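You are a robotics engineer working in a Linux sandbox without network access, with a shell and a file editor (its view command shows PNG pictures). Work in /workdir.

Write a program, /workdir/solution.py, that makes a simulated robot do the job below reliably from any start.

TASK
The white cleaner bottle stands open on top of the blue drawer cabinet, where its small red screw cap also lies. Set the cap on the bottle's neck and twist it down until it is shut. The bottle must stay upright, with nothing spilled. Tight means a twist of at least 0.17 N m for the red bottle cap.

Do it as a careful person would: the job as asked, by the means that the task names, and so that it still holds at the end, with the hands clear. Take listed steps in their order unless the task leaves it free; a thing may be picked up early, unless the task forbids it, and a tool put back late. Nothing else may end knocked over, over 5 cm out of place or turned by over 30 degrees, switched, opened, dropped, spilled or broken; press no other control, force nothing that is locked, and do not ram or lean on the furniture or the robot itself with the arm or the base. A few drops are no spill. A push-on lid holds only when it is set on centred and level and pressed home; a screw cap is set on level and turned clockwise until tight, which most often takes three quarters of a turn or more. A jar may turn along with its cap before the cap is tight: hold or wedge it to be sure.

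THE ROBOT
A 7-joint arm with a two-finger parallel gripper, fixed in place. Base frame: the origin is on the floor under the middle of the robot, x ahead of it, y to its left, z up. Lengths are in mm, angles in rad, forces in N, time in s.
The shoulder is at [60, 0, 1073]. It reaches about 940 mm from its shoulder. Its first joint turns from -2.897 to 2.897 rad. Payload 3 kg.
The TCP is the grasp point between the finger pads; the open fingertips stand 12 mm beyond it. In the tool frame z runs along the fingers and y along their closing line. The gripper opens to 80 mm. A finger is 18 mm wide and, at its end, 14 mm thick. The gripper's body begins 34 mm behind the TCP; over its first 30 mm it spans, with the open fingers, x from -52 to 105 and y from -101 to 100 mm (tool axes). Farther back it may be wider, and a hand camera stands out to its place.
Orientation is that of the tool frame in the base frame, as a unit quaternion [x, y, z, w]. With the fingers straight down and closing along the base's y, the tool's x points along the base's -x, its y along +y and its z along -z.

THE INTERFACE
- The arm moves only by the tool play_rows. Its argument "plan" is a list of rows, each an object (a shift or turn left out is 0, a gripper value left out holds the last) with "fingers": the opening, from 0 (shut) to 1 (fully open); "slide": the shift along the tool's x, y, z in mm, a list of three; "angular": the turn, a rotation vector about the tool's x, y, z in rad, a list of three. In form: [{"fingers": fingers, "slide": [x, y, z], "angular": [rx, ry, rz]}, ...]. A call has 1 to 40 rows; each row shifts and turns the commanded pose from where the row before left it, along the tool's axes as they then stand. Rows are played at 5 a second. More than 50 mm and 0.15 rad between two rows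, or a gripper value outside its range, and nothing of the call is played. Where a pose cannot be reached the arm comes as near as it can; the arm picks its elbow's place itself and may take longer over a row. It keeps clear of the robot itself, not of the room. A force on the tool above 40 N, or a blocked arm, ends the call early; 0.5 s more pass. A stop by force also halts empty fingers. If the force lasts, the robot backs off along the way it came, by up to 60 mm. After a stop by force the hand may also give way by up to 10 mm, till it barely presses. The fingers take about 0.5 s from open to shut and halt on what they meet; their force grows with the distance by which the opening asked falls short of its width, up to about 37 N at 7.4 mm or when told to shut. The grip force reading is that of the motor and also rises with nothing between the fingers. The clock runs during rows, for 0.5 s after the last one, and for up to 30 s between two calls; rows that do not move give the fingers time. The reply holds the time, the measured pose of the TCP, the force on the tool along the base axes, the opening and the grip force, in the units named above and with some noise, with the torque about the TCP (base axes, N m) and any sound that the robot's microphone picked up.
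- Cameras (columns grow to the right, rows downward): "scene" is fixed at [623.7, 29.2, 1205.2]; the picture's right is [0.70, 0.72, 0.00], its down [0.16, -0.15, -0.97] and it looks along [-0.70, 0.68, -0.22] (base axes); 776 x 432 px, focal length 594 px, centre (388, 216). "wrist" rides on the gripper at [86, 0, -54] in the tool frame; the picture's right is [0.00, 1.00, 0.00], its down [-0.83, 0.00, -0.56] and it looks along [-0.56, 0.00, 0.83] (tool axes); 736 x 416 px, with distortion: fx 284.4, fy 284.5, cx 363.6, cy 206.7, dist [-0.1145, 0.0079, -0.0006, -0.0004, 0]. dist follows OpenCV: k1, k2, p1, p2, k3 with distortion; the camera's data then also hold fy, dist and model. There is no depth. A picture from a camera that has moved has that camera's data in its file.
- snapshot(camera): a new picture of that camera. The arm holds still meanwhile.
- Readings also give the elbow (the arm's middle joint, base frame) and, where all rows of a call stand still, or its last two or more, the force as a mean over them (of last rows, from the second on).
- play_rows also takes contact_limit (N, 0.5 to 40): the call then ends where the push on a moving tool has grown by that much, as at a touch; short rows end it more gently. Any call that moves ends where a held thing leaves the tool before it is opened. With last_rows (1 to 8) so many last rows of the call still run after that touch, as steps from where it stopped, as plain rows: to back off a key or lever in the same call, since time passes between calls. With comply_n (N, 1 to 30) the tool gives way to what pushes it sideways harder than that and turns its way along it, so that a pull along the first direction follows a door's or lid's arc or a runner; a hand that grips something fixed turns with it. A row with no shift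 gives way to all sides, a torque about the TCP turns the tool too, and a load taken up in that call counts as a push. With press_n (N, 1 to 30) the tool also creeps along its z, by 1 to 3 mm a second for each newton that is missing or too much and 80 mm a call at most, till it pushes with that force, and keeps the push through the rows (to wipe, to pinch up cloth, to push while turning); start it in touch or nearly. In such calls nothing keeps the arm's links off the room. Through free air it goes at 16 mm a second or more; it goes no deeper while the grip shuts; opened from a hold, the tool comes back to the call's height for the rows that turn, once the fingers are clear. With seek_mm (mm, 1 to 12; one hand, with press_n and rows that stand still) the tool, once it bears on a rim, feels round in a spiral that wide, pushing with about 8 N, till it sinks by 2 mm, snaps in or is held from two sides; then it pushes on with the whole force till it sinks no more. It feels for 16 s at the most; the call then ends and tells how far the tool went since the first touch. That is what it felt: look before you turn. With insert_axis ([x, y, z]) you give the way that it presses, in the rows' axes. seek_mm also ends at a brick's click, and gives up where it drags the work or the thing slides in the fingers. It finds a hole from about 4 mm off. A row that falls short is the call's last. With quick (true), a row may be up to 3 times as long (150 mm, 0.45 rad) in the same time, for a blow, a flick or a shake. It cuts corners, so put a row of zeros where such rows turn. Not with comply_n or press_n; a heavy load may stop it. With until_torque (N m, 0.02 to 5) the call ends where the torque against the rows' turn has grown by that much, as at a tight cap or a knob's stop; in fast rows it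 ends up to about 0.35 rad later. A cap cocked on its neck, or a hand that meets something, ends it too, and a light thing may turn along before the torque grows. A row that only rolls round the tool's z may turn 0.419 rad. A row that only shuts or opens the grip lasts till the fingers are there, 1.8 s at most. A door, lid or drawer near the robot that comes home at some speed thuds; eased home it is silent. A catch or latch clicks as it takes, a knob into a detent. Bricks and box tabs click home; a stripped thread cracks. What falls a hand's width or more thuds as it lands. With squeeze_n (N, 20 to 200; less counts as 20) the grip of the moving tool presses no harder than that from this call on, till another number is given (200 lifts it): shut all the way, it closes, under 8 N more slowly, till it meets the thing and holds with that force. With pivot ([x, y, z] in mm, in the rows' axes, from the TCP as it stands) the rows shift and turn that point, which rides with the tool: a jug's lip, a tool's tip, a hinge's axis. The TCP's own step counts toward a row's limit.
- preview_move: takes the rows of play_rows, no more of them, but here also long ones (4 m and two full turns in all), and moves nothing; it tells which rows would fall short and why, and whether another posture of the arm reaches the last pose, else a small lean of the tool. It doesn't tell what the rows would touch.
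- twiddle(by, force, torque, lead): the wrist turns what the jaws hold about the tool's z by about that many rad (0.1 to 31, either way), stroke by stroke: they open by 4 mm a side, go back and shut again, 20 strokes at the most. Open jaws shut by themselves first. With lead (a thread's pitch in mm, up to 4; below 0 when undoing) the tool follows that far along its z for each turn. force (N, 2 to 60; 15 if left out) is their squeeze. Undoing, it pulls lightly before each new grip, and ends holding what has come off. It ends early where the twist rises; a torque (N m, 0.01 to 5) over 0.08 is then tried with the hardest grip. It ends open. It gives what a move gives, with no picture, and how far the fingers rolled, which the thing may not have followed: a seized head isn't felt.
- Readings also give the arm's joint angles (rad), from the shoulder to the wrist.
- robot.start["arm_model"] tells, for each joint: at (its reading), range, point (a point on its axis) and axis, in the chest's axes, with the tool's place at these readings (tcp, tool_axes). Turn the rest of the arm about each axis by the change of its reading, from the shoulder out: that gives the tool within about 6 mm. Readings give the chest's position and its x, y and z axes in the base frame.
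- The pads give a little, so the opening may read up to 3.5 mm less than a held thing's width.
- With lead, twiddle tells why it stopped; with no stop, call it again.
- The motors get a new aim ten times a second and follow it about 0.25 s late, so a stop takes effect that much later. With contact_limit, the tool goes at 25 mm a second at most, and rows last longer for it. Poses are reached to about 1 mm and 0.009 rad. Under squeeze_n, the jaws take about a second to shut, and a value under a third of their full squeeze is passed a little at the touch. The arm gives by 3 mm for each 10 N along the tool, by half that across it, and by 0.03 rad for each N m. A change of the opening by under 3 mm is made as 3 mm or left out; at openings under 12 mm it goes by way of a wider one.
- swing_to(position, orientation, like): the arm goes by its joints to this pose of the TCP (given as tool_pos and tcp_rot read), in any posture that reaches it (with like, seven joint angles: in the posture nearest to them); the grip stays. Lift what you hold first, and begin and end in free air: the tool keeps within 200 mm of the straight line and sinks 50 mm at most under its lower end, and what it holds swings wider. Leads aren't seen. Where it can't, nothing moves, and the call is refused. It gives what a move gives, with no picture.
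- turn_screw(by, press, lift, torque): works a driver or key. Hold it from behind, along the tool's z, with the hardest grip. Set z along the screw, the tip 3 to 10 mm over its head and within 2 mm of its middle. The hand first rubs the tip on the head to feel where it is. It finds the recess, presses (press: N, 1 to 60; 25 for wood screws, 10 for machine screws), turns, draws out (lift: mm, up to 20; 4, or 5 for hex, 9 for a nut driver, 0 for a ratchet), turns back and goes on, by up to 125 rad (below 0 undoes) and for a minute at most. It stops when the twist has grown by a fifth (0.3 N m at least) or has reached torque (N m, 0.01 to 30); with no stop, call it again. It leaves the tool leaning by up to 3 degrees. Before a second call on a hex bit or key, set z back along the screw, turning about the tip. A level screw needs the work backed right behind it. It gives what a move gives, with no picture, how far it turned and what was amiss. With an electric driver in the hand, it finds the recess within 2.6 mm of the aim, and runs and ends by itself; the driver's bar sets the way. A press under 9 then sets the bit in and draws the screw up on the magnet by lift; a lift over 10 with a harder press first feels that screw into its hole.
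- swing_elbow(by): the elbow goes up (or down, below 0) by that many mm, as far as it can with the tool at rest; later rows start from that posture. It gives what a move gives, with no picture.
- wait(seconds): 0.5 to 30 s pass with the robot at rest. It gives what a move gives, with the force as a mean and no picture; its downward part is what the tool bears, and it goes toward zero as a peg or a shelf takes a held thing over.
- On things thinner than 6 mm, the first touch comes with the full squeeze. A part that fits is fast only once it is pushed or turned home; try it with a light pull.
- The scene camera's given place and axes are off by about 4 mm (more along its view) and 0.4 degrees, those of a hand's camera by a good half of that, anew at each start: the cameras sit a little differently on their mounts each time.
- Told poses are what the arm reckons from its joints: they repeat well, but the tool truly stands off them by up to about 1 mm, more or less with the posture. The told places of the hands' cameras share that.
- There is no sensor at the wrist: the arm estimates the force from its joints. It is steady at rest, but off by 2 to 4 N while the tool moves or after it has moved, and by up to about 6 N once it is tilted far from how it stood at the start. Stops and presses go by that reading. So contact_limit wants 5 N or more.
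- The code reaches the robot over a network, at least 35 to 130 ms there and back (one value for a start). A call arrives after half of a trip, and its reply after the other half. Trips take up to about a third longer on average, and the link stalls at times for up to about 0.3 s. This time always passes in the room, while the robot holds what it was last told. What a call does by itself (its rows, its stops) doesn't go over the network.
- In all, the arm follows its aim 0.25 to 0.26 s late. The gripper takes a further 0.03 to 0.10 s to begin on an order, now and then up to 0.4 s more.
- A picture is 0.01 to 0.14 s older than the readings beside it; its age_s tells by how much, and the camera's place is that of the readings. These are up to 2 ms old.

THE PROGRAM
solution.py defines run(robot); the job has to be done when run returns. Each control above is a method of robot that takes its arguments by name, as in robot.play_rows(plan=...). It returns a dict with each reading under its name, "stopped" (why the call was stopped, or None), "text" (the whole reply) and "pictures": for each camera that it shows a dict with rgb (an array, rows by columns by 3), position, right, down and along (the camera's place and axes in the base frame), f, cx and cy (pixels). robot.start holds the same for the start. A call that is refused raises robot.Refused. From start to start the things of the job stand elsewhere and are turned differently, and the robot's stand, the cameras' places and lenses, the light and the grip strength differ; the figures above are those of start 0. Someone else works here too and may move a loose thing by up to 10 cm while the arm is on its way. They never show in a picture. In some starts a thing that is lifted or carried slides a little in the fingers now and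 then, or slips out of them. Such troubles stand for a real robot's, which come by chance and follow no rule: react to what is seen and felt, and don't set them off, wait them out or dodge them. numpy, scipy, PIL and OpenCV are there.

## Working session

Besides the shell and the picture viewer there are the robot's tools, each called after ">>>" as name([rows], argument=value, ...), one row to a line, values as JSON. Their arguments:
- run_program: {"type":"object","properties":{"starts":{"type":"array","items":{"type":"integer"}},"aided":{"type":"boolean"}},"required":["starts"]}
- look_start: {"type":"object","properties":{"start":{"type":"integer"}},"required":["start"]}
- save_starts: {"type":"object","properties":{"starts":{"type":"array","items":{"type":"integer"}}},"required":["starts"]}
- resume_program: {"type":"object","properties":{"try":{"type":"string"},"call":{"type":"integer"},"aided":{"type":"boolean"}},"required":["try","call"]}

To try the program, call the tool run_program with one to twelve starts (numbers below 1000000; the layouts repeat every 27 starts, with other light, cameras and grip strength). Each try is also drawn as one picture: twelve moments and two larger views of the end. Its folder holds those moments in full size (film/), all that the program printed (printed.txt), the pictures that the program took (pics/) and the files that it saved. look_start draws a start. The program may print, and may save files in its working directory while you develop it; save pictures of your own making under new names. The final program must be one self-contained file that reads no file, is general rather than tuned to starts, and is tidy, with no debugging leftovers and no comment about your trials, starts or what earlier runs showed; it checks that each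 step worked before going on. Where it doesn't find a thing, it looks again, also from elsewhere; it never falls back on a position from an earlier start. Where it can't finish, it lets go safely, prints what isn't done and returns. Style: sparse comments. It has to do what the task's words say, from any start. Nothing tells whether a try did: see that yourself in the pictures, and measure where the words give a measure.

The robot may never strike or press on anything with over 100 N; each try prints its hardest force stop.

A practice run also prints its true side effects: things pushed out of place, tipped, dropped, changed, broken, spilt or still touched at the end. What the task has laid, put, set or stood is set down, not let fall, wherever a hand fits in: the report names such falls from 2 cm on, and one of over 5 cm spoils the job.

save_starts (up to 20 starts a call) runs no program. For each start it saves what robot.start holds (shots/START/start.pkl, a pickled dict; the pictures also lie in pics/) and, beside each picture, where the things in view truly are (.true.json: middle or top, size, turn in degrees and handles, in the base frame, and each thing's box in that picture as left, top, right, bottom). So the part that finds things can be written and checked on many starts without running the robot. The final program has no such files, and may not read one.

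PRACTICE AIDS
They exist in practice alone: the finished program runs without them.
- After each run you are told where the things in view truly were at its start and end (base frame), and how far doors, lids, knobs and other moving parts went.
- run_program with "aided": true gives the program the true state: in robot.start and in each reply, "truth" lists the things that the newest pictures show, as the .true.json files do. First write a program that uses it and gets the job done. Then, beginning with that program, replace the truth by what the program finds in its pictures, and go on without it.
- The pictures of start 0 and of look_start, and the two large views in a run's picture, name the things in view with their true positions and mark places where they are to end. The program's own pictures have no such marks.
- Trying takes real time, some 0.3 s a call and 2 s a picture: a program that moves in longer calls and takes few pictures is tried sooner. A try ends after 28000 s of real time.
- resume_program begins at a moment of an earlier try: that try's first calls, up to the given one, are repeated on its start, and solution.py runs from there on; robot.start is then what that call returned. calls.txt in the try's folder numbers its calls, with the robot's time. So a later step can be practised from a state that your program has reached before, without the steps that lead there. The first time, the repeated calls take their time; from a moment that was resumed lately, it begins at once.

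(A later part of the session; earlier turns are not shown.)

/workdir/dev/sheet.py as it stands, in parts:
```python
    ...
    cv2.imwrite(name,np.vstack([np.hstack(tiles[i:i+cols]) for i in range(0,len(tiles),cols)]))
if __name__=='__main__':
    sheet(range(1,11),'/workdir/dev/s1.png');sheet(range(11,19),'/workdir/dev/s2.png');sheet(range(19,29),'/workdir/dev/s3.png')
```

View /workdir/dev/s1.png

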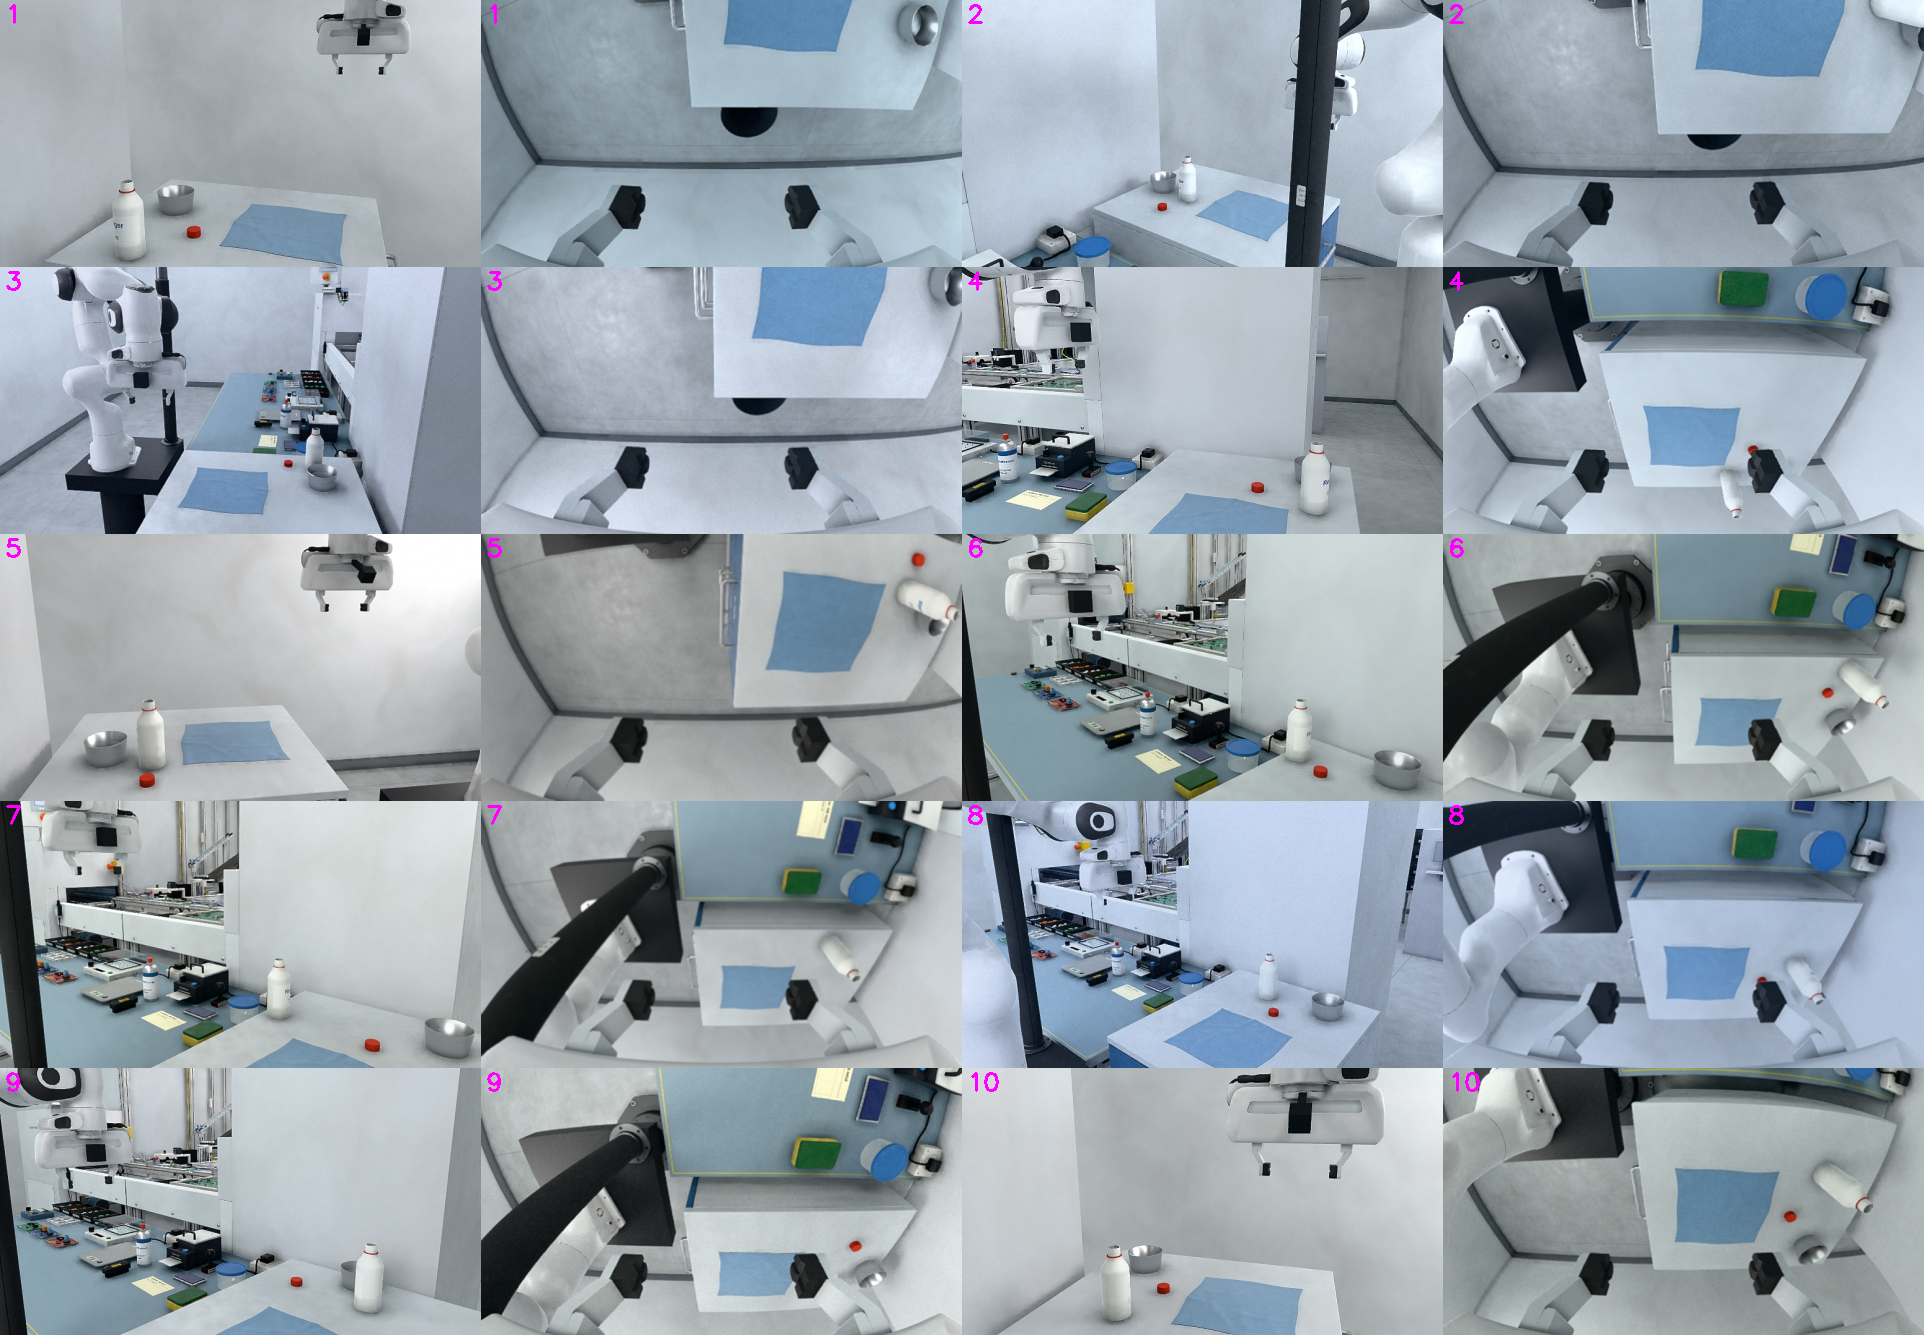

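View /workdir/dev/s2.png

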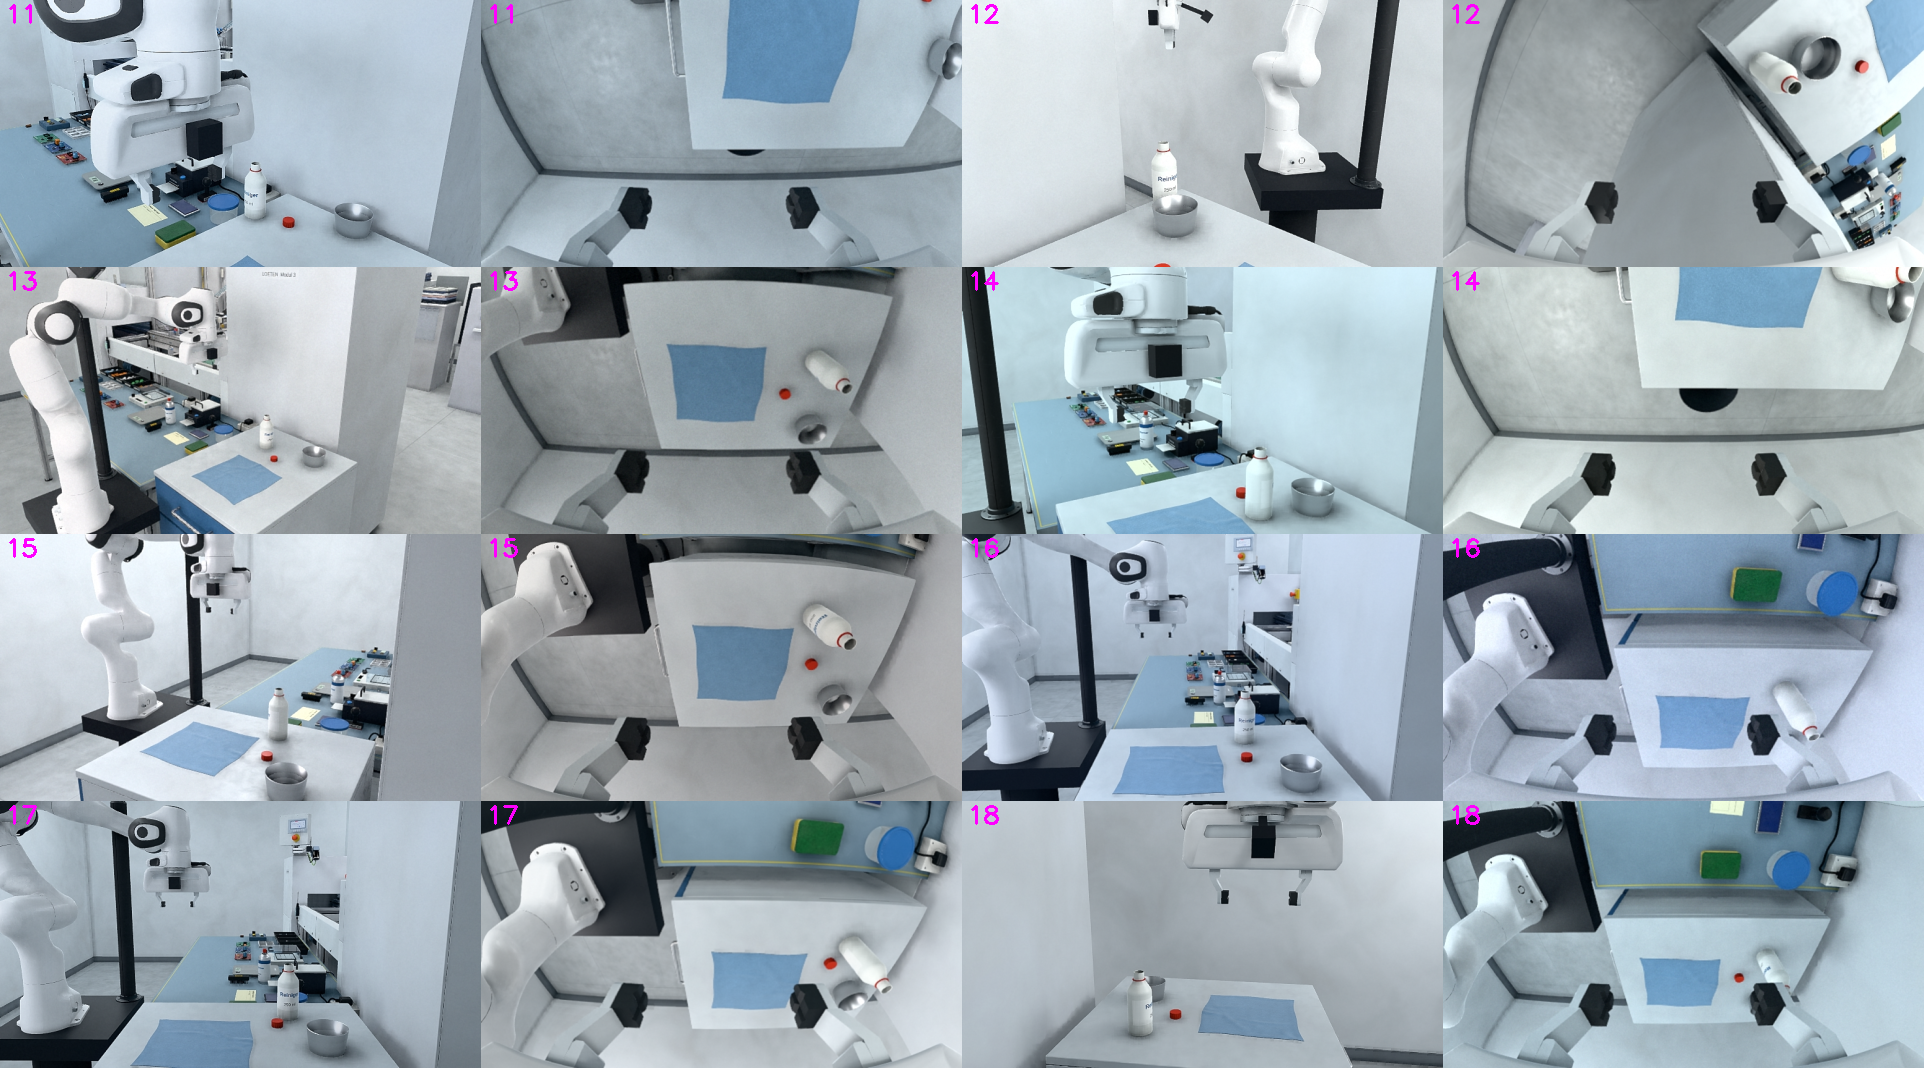

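View /workdir/dev/s3.png

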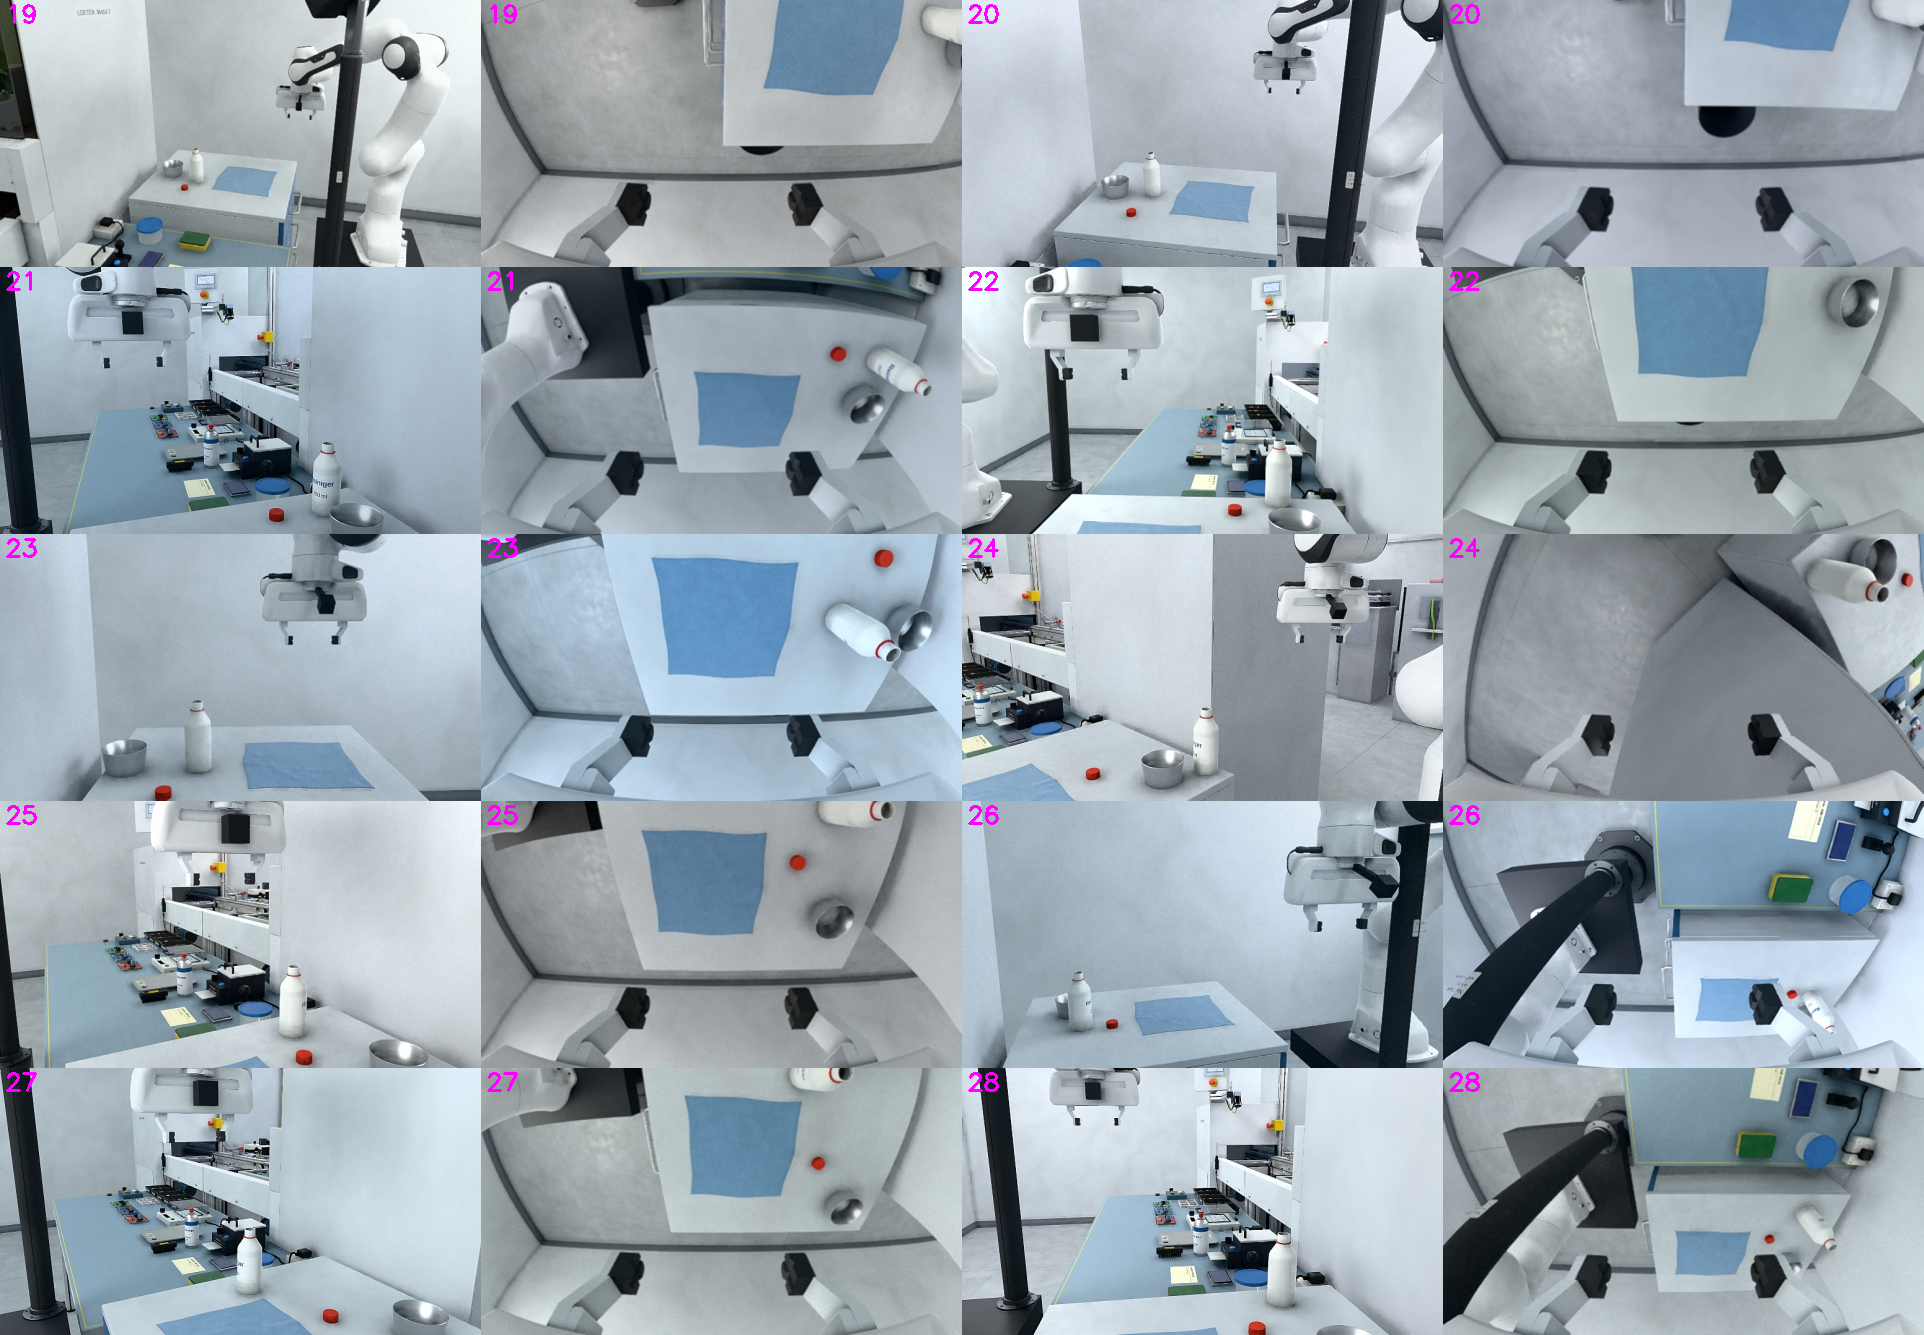

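```bash
cd /workdir; python3 - <<'E'
import json
for s in (21,22,33,24,12):
    for c in ('scene','wrist'):
        for t in json.load(open(f'/workdir/shots/{s}/pics/000_{c}.true.json'))['things']:
            if 'cloth' not in t['name']: print(s,c,t)
E
```

```text
21 scene {'name': 'cleaner bottle', 'centre': [74.0, 779.0, 874.0], 'size': [56.0, 56.0, 148.0], 'yaw': 29.0, 'tilt': 0, 'foot_top_z': [800.0, 948.0], 'box': [503, 283, 551, 405]}
21 scene {'name': 'red bottle cap', 'centre': [68.0, 670.0, 808.0], 'size': [30.0, 30.0, 16.0], 'yaw': 0.0, 'tilt': 0, 'foot_top_z': [800.0, 816.0], 'box': [434, 390, 458, 413]}
21 wrist {'name': 'cleaner bottle', 'centre': [74.0, 779.0, 874.0], 'size': [56.0, 56.0, 148.0], 'yaw': 29.0, 'tilt': 0, 'foot_top_z': [800.0, 948.0], 'box': [589, 123, 691, 202]}
21 wrist {'name': 'red bottle cap', 'centre': [68.0, 670.0, 808.0], 'size': [30.0, 30.0, 16.0], 'yaw': 0.0, 'tilt': 0, 'foot_top_z': [800.0, 816.0], 'box': [534, 123, 560, 149]}
22 scene {'name': 'cleaner bottle', 'centre': [59.0, 769.0, 874.0], 'size': [56.0, 56.0, 148.0], 'yaw': -157.0, 'tilt': 0, 'foot_top_z': [800.0, 948.0], 'box': [489, 278, 532, 390]}
22 scene {'name': 'red bottle cap', 'centre': [115.0, 670.0, 808.0], 'size': [30.0, 30.0, 16.0], 'yaw': 0.0, 'tilt': 0, 'foot_top_z': [800.0, 816.0], 'box': [429, 383, 452, 404]}
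22 scene {'name': 'steel dish', 'centre': [235.0, 770.0, 825.0], 'size': [92.0, 90.0, 50.0], 'yaw': 0.0, 'tilt': 0, 'foot_top_z': [800.0, 850.0], 'box': [493, 389, 579, 432]}
22 scene {'name': 'top cabinet drawer', 'centre': [290.0, 474.0, 670.0], 'handles': [[290.0, 242.0, 720.0]], 'moves': 'slides', 'axis': [0.0, -1.0, 0.0], 'now': 0.0, 'shut_open': [0.0, 420.0]}
22 wrist {'name': 'cleaner bottle', 'centre': [59.0, 769.0, 874.0], 'size': [56.0, 56.0, 148.0], 'yaw': -157.0, 'tilt': 0, 'foot_top_z': [800.0, 948.0]}
22 wrist {'name': 'red bottle cap', 'centre': [115.0, 670.0, 808.0], 'size': [30.0, 30.0, 16.0], 'yaw': 0.0, 'tilt': 0, 'foot_top_z': [800.0, 816.0], 'box': [548, -76, 589, -45]}
22 wrist {'name': 'steel dish', 'centre': [235.0, 770.0, 825.0], 'size': [92.0, 90.0, 50.0], 'yaw': 0.0, 'tilt': 0, 'foot_top_z': [800.0, 850.0], 'box': [577, 0, 678, 105]}
22 wrist {'name': 'top cabinet drawer', 'centre': [290.0, 474.0, 670.0], 'handles': [[290.0, 242.0, 720.0]], 'moves': 'slides', 'axis': [0.0, -1.0, 0.0], 'now': 0.0, 'shut_open': [0.0, 420.0], 'box': [205, 5, 249, 136]}
33 scene {'name': 'cleaner bottle', 'centre': [18.0, 820.0, 874.0], 'size': [56.0, 56.0, 148.0], 'yaw': 132.0, 'tilt': 0, 'foot_top_z': [800.0, 948.0], 'box': [287, 260, 317, 338]}
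33 scene {'name': 'red bottle cap', 'centre': [100.0, 789.0, 808.0], 'size': [30.0, 30.0, 16.0], 'yaw': 0.0, 'tilt': 0, 'foot_top_z': [800.0, 816.0], 'box': [336, 314, 351, 327]}
33 wrist {'name': 'cleaner bottle', 'centre': [18.0, 820.0, 874.0], 'size': [56.0, 56.0, 148.0], 'yaw': 132.0, 'tilt': 0, 'foot_top_z': [800.0, 948.0], 'box': [629, 53, 749, 140]}
33 wrist {'name': 'red bottle cap', 'centre': [100.0, 789.0, 808.0], 'size': [30.0, 30.0, 16.0], 'yaw': 0.0, 'tilt': 0, 'foot_top_z': [800.0, 816.0], 'box': [600, 125, 628, 150]}
24 scene {'name': 'cleaner bottle', 'centre': [337.0, 383.0, 874.0], 'size': [56.0, 56.0, 148.0], 'yaw': -168.0, 'tilt': 0, 'foot_top_z': [800.0, 948.0], 'box': [373, 280, 414, 391]}
24 wrist {'name': 'cleaner bottle', 'centre': [337.0, 383.0, 874.0], 'size': [56.0, 56.0, 148.0], 'yaw': -168.0, 'tilt': 0, 'foot_top_z': [800.0, 948.0], 'box': [553, 34, 687, 118]}
12 scene {'name': 'cleaner bottle', 'centre': [425.0, 402.0, 874.0], 'size': [56.0, 56.0, 148.0], 'yaw': -147.0, 'tilt': 0, 'foot_top_z': [800.0, 948.0], 'box': [306, 228, 347, 328]}
12 scene {'name': 'steel dish', 'centre': [396.0, 509.0, 825.0], 'size': [92.0, 90.0, 50.0], 'yaw': -135.0, 'tilt': 0, 'foot_top_z': [800.0, 850.0], 'box': [306, 315, 381, 385]}
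12 wrist {'name': 'cleaner bottle', 'centre': [425.0, 402.0, 874.0], 'size': [56.0, 56.0, 148.0], 'yaw': -147.0, 'tilt': 0, 'foot_top_z': [800.0, 948.0], 'box': [468, 80, 550, 149]}
12 wrist {'name': 'steel dish', 'centre': [396.0, 509.0, 825.0], 'size': [92.0, 90.0, 50.0], 'yaw': -135.0, 'tilt': 0, 'foot_top_z': [800.0, 850.0], 'box': [530, 50, 615, 130]}
```

```bash
cd /workdir; python3 - <<'E'
import pickle,cv2,numpy as np
def g(s,c): return pickle.load(open(f'shots/{s}/start.pkl','rb'))['pictures'][c]['rgb'][:,:,::-1]
a=cv2.resize(g(1,'scene')[280:432,150:340],None,fx=4,fy=4,interpolation=cv2.INTER_CUBIC)
b=cv2.resize(g(23,'wrist')[60:212,540:730],None,fx=4,fy=4,interpolation=cv2.INTER_CUBIC)
c=cv2.resize(g(14,'scene')[0:253,130:447],(760,608),interpolation=cv2.INTER_CUBIC)
d=cv2.resize(g(12,'scene')[0:152,250:440],None,fx=4,fy=4,interpolation=cv2.INTER_CUBIC)
cv2.imwrite('dev/v.png',np.vstack([np.hstack([a,b]),np.hstack([c,d])]))
E
```

```text
(no output)
```

View /workdir/dev/v.png

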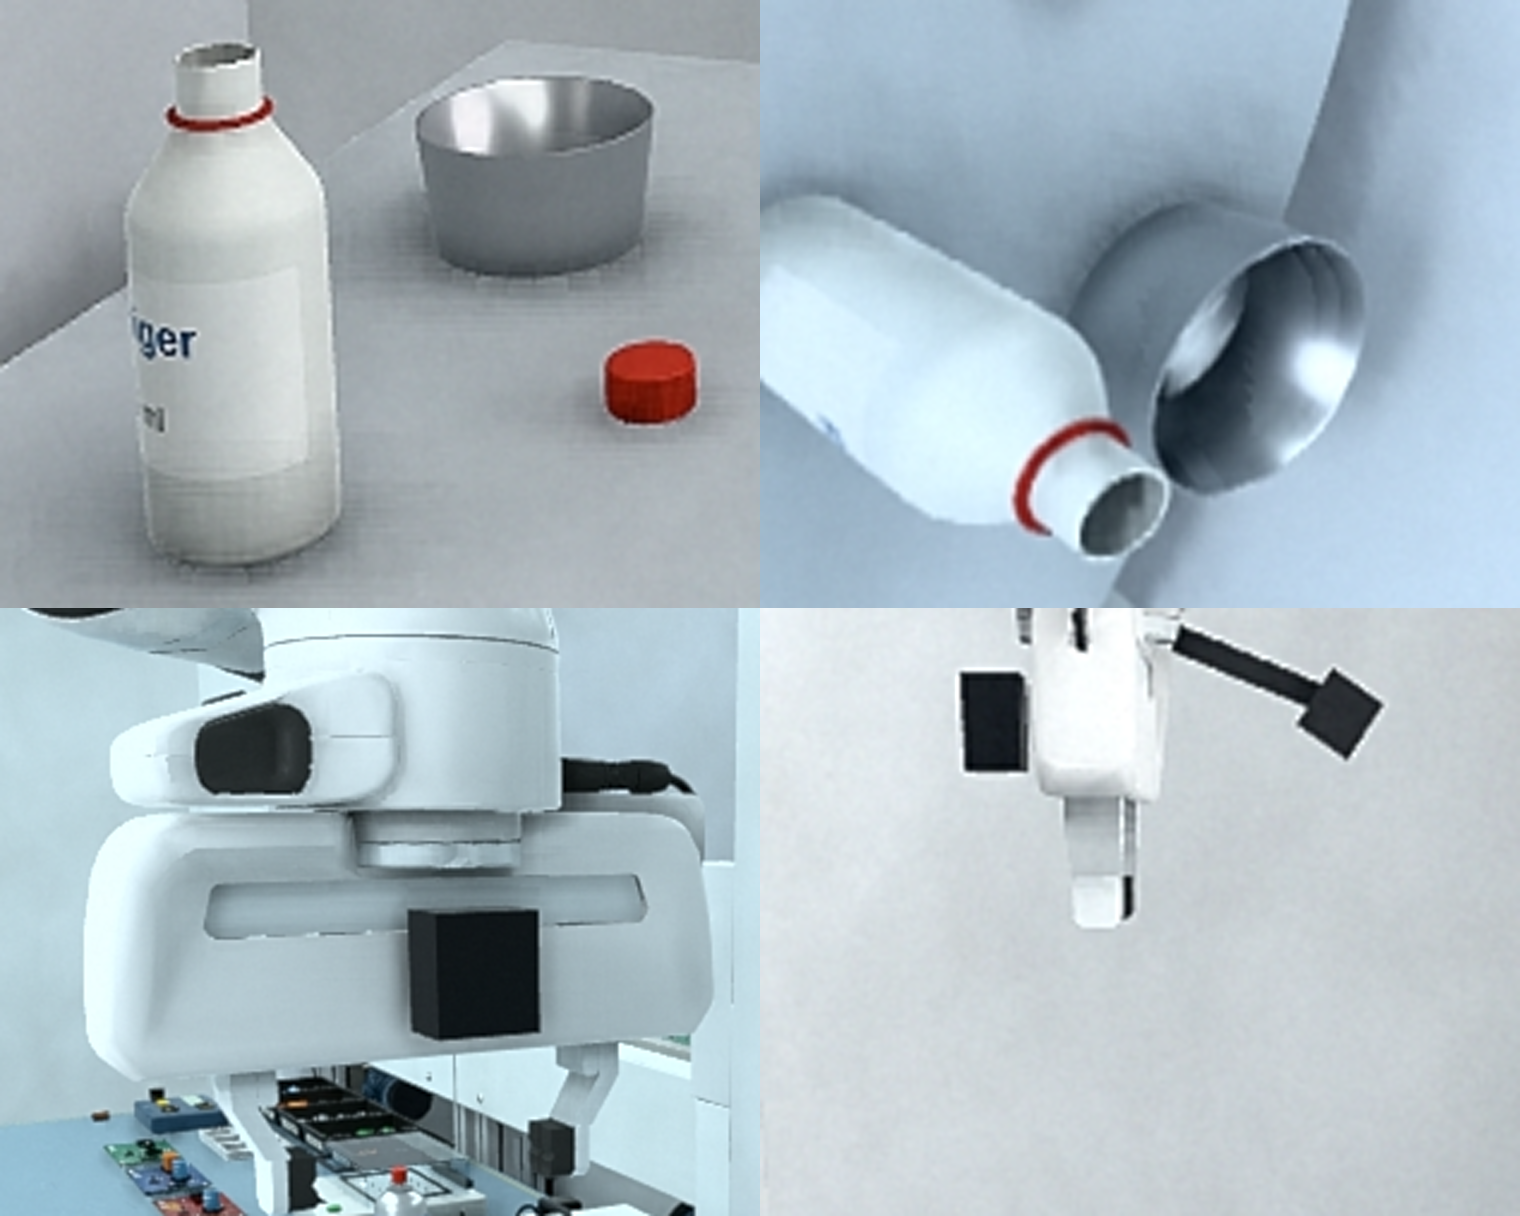

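```bash
cd /workdir; cat > dev/cam.py <<'E'
import pickle, json, numpy as np, cv2
def load(s): return pickle.load(open(f'/workdir/shots/{s}/start.pkl','rb'))
def truth(s):
    T={}
    for c in ('scene','wrist'):
        for t in json.load(open(f'/workdir/shots/{s}/pics/000_{c}.true.json'))['things']: T[t['name']]=t
    return T
def R(p): return np.array([p['right'],p['down'],p['along']],float)
def proj(p,X):
    X=np.asarray(X,float); c=(X-np.asarray(p['position']))@R(p).T
    x=c[...,0]/c[...,2]; y=c[...,1]/c[...,2]
    if 'dist' in p:
        k1,k2,p1,p2,k3=p['dist']; r2=x*x+y*y; g=1+k1*r2+k2*r2**2+k3*r2**3
        x,y=x*g+2*p1*x*y+p2*(r2+2*x*x), y*g+p1*(r2+2*y*y)+2*p2*x*y
    return np.stack([p['cx']+p['f']*x,p['cy']+p.get('fy',p['f'])*y],-1)
def ray(p,uv):
    uv=np.asarray(uv,float); xd=(uv[...,0]-p['cx'])/p['f']; yd=(uv[...,1]-p['cy'])/p.get('fy',p['f'])
    x,y=xd.copy(),yd.copy()
    if 'dist' in p:
        k1,k2,p1,p2,k3=p['dist']
        for _ in range(30):
            r2=x*x+y*y; g=1+k1*r2+k2*r2**2+k3*r2**3
            x,y=(xd-2*p1*x*y-p2*(r2+2*x*x))/g,(yd-p1*(r2+2*y*y)-2*p2*x*y)/g
    return np.stack([x,y,np.ones_like(x)],-1)@R(p)
def onz(p,uv,z):
    d=ray(p,uv); o=np.asarray(p['position']); return o+d*((z-o[2])/d[...,2])[...,None]
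E
python3 - <<'E'
import sys; sys.path.insert(0,'/workdir/dev')
from cam import *
for s in range(40):
    d=load(s); T=truth(s); b=np.array(T['cleaner bottle']['centre'])
    out=[]
    for c in ('scene','wrist'):
        p=d['pictures'][c]; im=p['rgb'].astype(float)
        red=(im[...,0]-np.maximum(im[...,1],im[...,2]))/(im[...,0]+20)
        n,l,st,ce=cv2.connectedComponentsWithStats((red>0.35).astype(np.uint8))
        for i in range(1,n):
            X=onz(p,ce[i],809); r=np.linalg.norm(X-p['position'])
            a=st[i,4]*(r/p['f'])**2
            if 350<a<1500 and np.linalg.norm(X[:2]-b[:2])<400: out.append((c[0],X[:2].round().tolist(),round(a),round(np.linalg.norm(X[:2]-b[:2]))))
    print(s,b[:2],out, T.get('red bottle cap',{}).get('centre'))
E
```

```text
0 [ 71. 594.] [('s', [257.0, 661.0], 801, 198), ('w', [260.0, 666.0], 772, 202)] None
1 [ 45. 755.] [('s', [149.0, 671.0], 783, 134)] None
2 [203. 692.] [('s', [103.0, 714.0], 691, 102)] None
3 [135. 754.] [('s', [123.0, 663.0], 607, 92)] None
4 [461. 665.] [('s', [325.0, 713.0], 740, 144), ('w', [321.0, 713.0], 480, 148)] None
5 [233. 717.] [('s', [171.0, 723.0], 895, 63), ('w', [149.0, 719.0], 1406, 84)] None
6 [ 18. 820.] [('s', [102.0, 780.0], 862, 93), ('w', [99.0, 785.0], 1086, 88)] None
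7 [ 26. 685.] [('s', [278.0, 657.0], 877, 253)] None
8 [239. 758.] [('s', [306.0, 672.0], 698, 109), ('w', [294.0, 665.0], 401, 108)] None
9 [287. 745.] [('s', [110.0, 735.0], 704, 178), ('w', [99.0, 747.0], 1088, 188)] None
10 [174. 719.] [('s', [296.0, 668.0], 743, 132), ('w', [303.0, 667.0], 972, 139)] None
11 [107. 738.] [('s', [198.0, 767.0], 802, 95)] None
12 [425. 402.] [('w', [406.0, 663.0], 1258, 262)] None
13 [205. 734.] [('s', [307.0, 670.0], 652, 121), ('w', [306.0, 670.0], 819, 120)] None
14 [241. 650.] [('s', [165.0, 663.0], 479, 77), ('w', [224.0, 801.0], 354, 152)] None
15 [ 90. 643.] [('s', [218.0, 667.0], 637, 130), ('w', [220.0, 668.0], 979, 132)] None
16 [147. 683.] [('s', [265.0, 677.0], 674, 118)] None
17 [144. 703.] [('s', [205.0, 667.0], 719, 71), ('w', [201.0, 672.0], 1000, 65)] None
18 [209. 735.] [('s', [313.0, 673.0], 725, 121), ('w', [295.0, 666.0], 764, 110)] None
19 [236. 736.] [('s', [158.0, 767.0], 634, 84)] None
20 [242. 693.] [('s', [93.0, 705.0], 742, 149)] None
21 [ 74. 779.] [('s', [71.0, 677.0], 791, 102), ('w', [67.0, 668.0], 1110, 111)] [68.0, 670.0, 808.0]
22 [ 59. 769.] [('s', [126.0, 660.0], 715, 128)] [115.0, 670.0, 808.0]
23 [317. 702.] [('s', [190.0, 758.0], 831, 139), ('w', [200.0, 755.0], 1462, 128), ('w', [375.0, 828.0], 355, 138)] [200.0, 756.0, 808.0]
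24 [337. 383.] [('s', [293.0, 627.0], 832, 248), ('w', [306.0, 627.0], 1156, 246), ('w', [350.0, 507.0], 373, 125)] None
25 [120. 721.] [('s', [222.0, 670.0], 855, 113), ('w', [228.0, 670.0], 1033, 119)] [228.0, 670.0, 808.0]
26 [216. 797.] [('s', [185.0, 720.0], 687, 83), ('w', [190.0, 715.0], 938, 86)] None
27 [ 71. 594.] [('s', [253.0, 660.0], 883, 193), ('w', [260.0, 666.0], 1016, 202)] [261.0, 670.0, 808.0]
28 [ 45. 755.] [('s', [144.0, 674.0], 758, 128), ('w', [151.0, 669.0], 845, 136)] None
29 [203. 692.] [('s', [89.0, 715.0], 691, 116)] None
30 [135. 754.] [('s', [108.0, 676.0], 679, 83), ('w', [126.0, 669.0], 711, 85)] None
31 [461. 665.] [('s', [326.0, 714.0], 694, 143), ('w', [326.0, 720.0], 860, 145)] None
32 [233. 717.] [('s', [164.0, 717.0], 638, 69)] None
33 [ 18. 820.] [('s', [96.0, 779.0], 637, 88), ('w', [100.0, 783.0], 1280, 90)] [100.0, 789.0, 808.0]
34 [ 26. 685.] [('s', [278.0, 664.0], 850, 252)] None
35 [239. 758.] [('s', [316.0, 666.0], 801, 120), ('w', [309.0, 659.0], 1386, 121)] None
36 [287. 745.] [('s', [97.0, 745.0], 845, 190), ('w', [99.0, 737.0], 895, 188)] None
37 [174. 719.] [('s', [298.0, 667.0], 720, 135), ('w', [302.0, 666.0], 1363, 138)] None
38 [107. 738.] [('s', [202.0, 765.0], 705, 99), ('w', [198.0, 765.0], 1027, 95)] None
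39 [425. 402.] [('s', [404.0, 666.0], 898, 265), ('w', [407.0, 658.0], 1211, 257)] None
```

```bash
cd /workdir; cat > dev/top.py <<'E'
import sys; sys.path.insert(0,'/workdir/dev')
from cam import *
def topview(p,z=800,x0=-300,x1=800,y0=0,y1=1100,res=2):
    xs,ys=np.meshgrid(np.arange(x0,x1,res),np.arange(y1,y0,-res))
    X=np.stack([xs,ys,np.full(xs.shape,z)],-1).astype(float)
    c=(X-p['position'])@R(p).T
    uv=proj(p,X).astype(np.float32); bad=(c[...,2]<1)|(np.hypot(c[...,0],c[...,1])>2.0*c[...,2]); uv[bad]=-5
    im=cv2.remap(np.ascontiguousarray(p['rgb'][:,:,::-1]),uv[...,0],uv[...,1],cv2.INTER_LINEAR)
    for x in range(x0,x1,100):
        cv2.line(im,((x-x0)//res,0),((x-x0)//res,8),(0,255,255),1); cv2.putText(im,str(x),((x-x0)//res-12,20),0,0.35,(0,0,255),1)
    for y in range(y0,y1,100):
        cv2.line(im,(0,(y1-y)//res),(8,(y1-y)//res),(0,255,255),1); cv2.putText(im,str(y),(10,(y1-y)//res+4),0,0.35,(0,0,255),1)
    return im
if __name__=='__main__':
    ims=[topview(load(s)['pictures'][c]) for s,c in [(0,'wrist'),(13,'wrist'),(13,'scene'),(12,'wrist'),(24,'wrist'),(24,'scene')]]
    cv2.imwrite('/workdir/dev/v.png',np.vstack([np.hstack(ims[:3]),np.hstack(ims[3:])]))
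E
python3 dev/top.py; python3 - <<'E'
import sys; sys.path.insert(0,'/workdir/dev')
from cam import *
p=load(0)['pictures']['wrist']
print(onz(p,[[201,110],[595,116],[263,320],[510,320]],800).round())
for s in (12,24,39): print(load(s)['joint angles'], load(s)['tool_pos'],load(s)['pictures']['scene']['position'])
E
```

```text
[[-19. 283. 800.]
 [-18. 892. 800.]
 [504. 271. 800.]
 [513. 909. 800.]]
[0.527, -0.44, 0.038, 2.293, 0.017, 1.288, 0.555] [413.5, 226.9, 1159.5] [ 354.2 1149.9 1175.6]
[0.319, -0.635, 0.024, 2.59, 0.014, 1.187, 0.333] [392.6, 120.4, 1101.8] [-448.6  407.8 1200.2]
[0.07, -0.29, 0.023, 2.096, 0.007, 1.337, 0.089] [526.7, 44.8, 1183.4] [-339.7  534.1 1178.5]
```

View /workdir/dev/v.png

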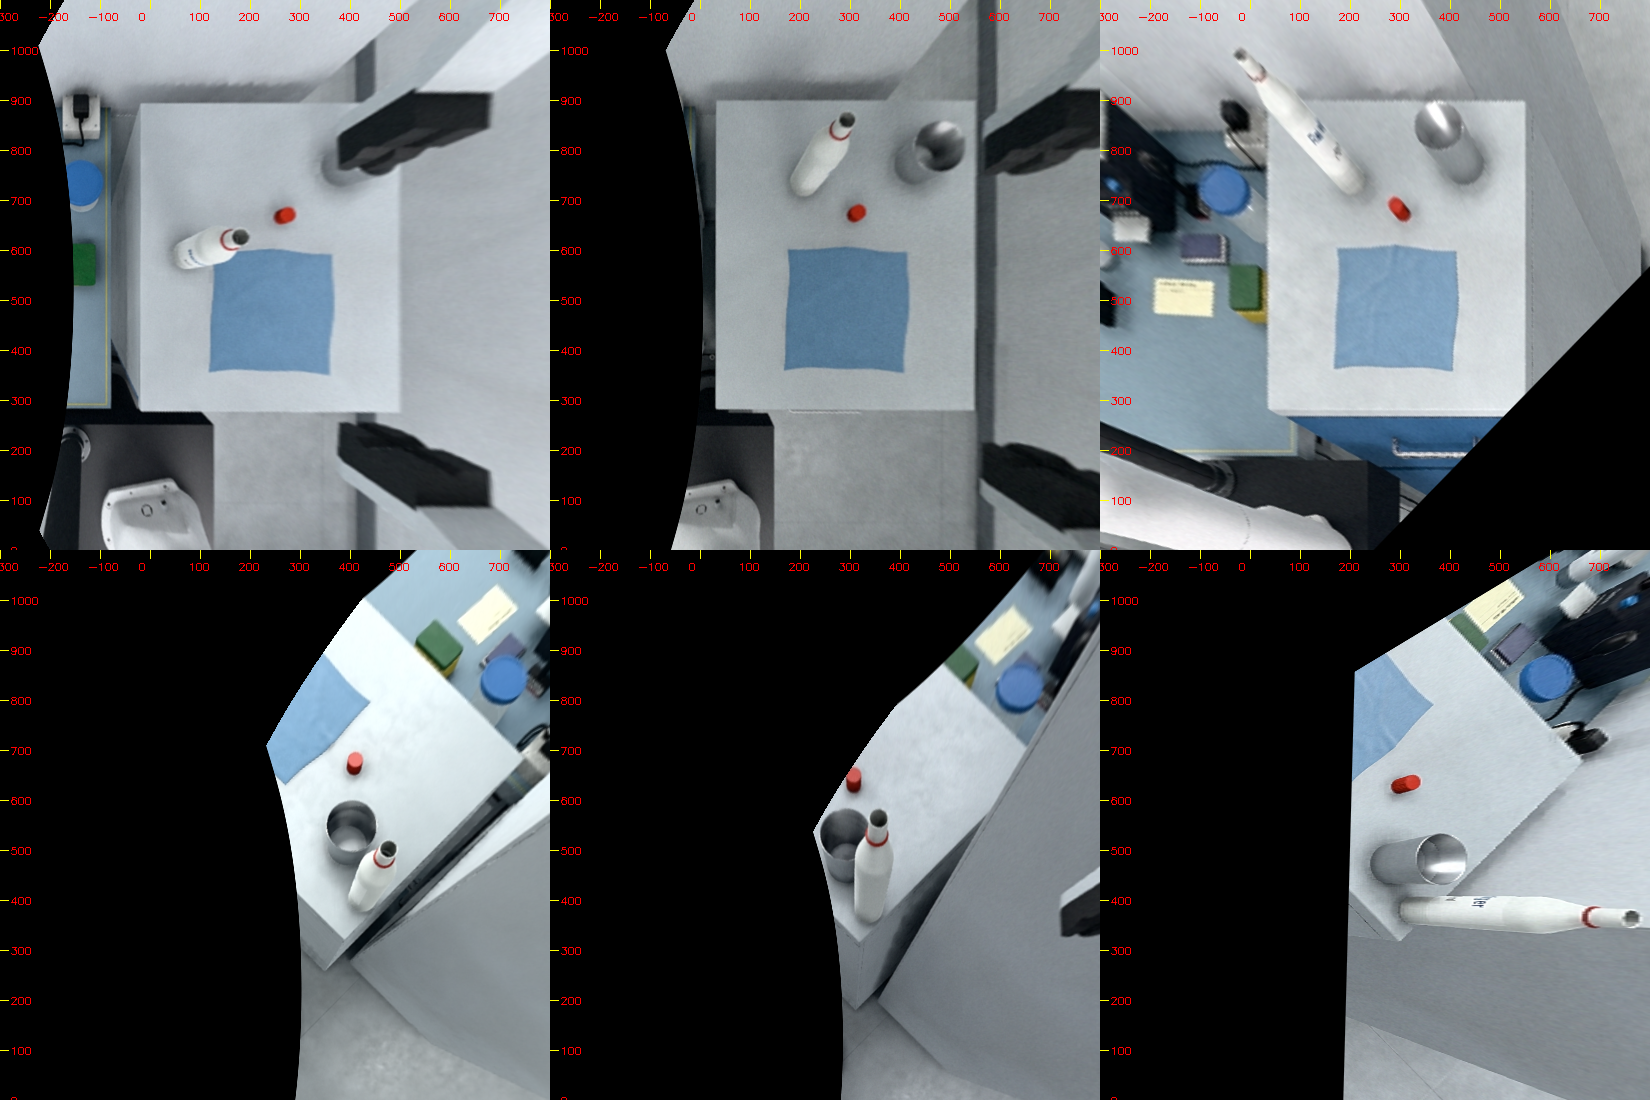

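```bash
cd /workdir; python3 - <<'E'
import sys; sys.path.insert(0,'/workdir/dev')
from cam import *
# draw a hypothesised housing in several scene pictures
def cab(s):
    T=truth(s)
    if 'blue wiping cloth' in T: return np.array(T['blue wiping cloth']['centre'][:2])-[242,482]
    return np.array(T['sponge']['centre'][:2])-[-140,580]
def line(s,c,pts):
    p=load(s)['pictures'][c]; d=ray(p,np.array(pts,float)); d=d[:,:2]/np.linalg.norm(d[:,:2],axis=1)[:,None]
    return p['position'][:2]-cab(s), d.mean(0), d
L=[line(0,'scene',[[746,2],[703,350]])]
for s in (13,1,16,15,4,18,20):
    p=load(s)['pictures']['scene']; g=cv2.GaussianBlur(p['rgb'].mean(2).astype(np.float32),(0,0),1.2)
    o=cab(s)
    # scan the vertical-edge strength along candidate x on y=930
    xs=np.arange(-400,600,2.); out=[]
    for x in xs:
        X=np.array([[x+o[0],930+o[1],z] for z in np.arange(950,1150,10.)]); uv=proj(p,X)
        ok=(uv[:,0]>2)&(uv[:,0]<772)&(uv[:,1]>2)&(uv[:,1]<428)
        u=uv[ok].round().astype(int)
        out.append(abs(np.mean(g[u[:,1],u[:,0]+1]-g[u[:,1],u[:,0]-1])) if ok.sum()>5 else 0)
    out=np.array(out); m=(xs>200)
    x=xs[m][out[m].argmax()]; c=p['position'][:2]-o; d=np.array([x,930])-c; d/=np.linalg.norm(d)
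    print(s,c,x,out[m].max()); L.append((c,d,None))
A=[];b=[]
for c,d,_ in L:
    n=np.array([-d[1],d[0]]); n/=np.linalg.norm(n); A.append(n); b.append(n@c)
A=np.array(A);b=np.array(b); x=np.linalg.lstsq(A,b,rcond=None)[0]; print(x,A@x-b)
E
python3 - <<'E'
import sys; sys.path.insert(0,'/workdir/dev')
from cam import *
from scipy.spatial.transform import Rotation as Ro
# resample the hand in its own x-z plane
ims=[]
for s in (12,):
    d=load(s); p=d['pictures']['scene']; Rt=Ro.from_quat(d['tcp_rot']).as_matrix()
    xs,zs=np.meshgrid(np.arange(-100,140,0.25),np.arange(-130,30,0.25))
    X=np.array(d['tool_pos'])+np.stack([xs,0*xs,zs],-1)@Rt.T
    uv=proj(p,X).astype(np.float32); im=cv2.remap(np.ascontiguousarray(p['rgb'][:,:,::-1]),uv[...,0],uv[...,1],cv2.INTER_CUBIC)
    for x in range(-100,140,20): cv2.line(im,((x+100)*4,0),((x+100)*4,640),(0,200,255),1); cv2.putText(im,str(x),((x+100)*4,635),0,0.4,(0,0,255),1)
    for z in range(-120,30,20): cv2.line(im,(0,(z+130)*4),(960,(z+130)*4),(0,200,255),1); cv2.putText(im,str(z),(0,(z+130)*4),0,0.4,(0,0,255),1)
    ims.append(im)
cv2.imwrite('/workdir/dev/v.png',np.vstack(ims))
E
```

```text
13 [1090.8 -327.7] 388.0 35.90479
1 [-531.6  365.4] 318.0 2.667369842529297
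16 [1078.7  517.5] 430.0 35.46365737915039
15 [1007.4 1024. ] 472.0 8.349964
4 [ 416.4 -149.1] 380.0 22.44757
18 [-658.   489.8] 306.0 15.858599662780762
20 [-828.4  317.6] 322.0 9.932130813598633
[371.845775  949.7833365] [-11.91579765   4.45148436 -13.3256266   14.51089275 -36.80444256
   7.48264138  -9.3551923   -5.95957605]
```

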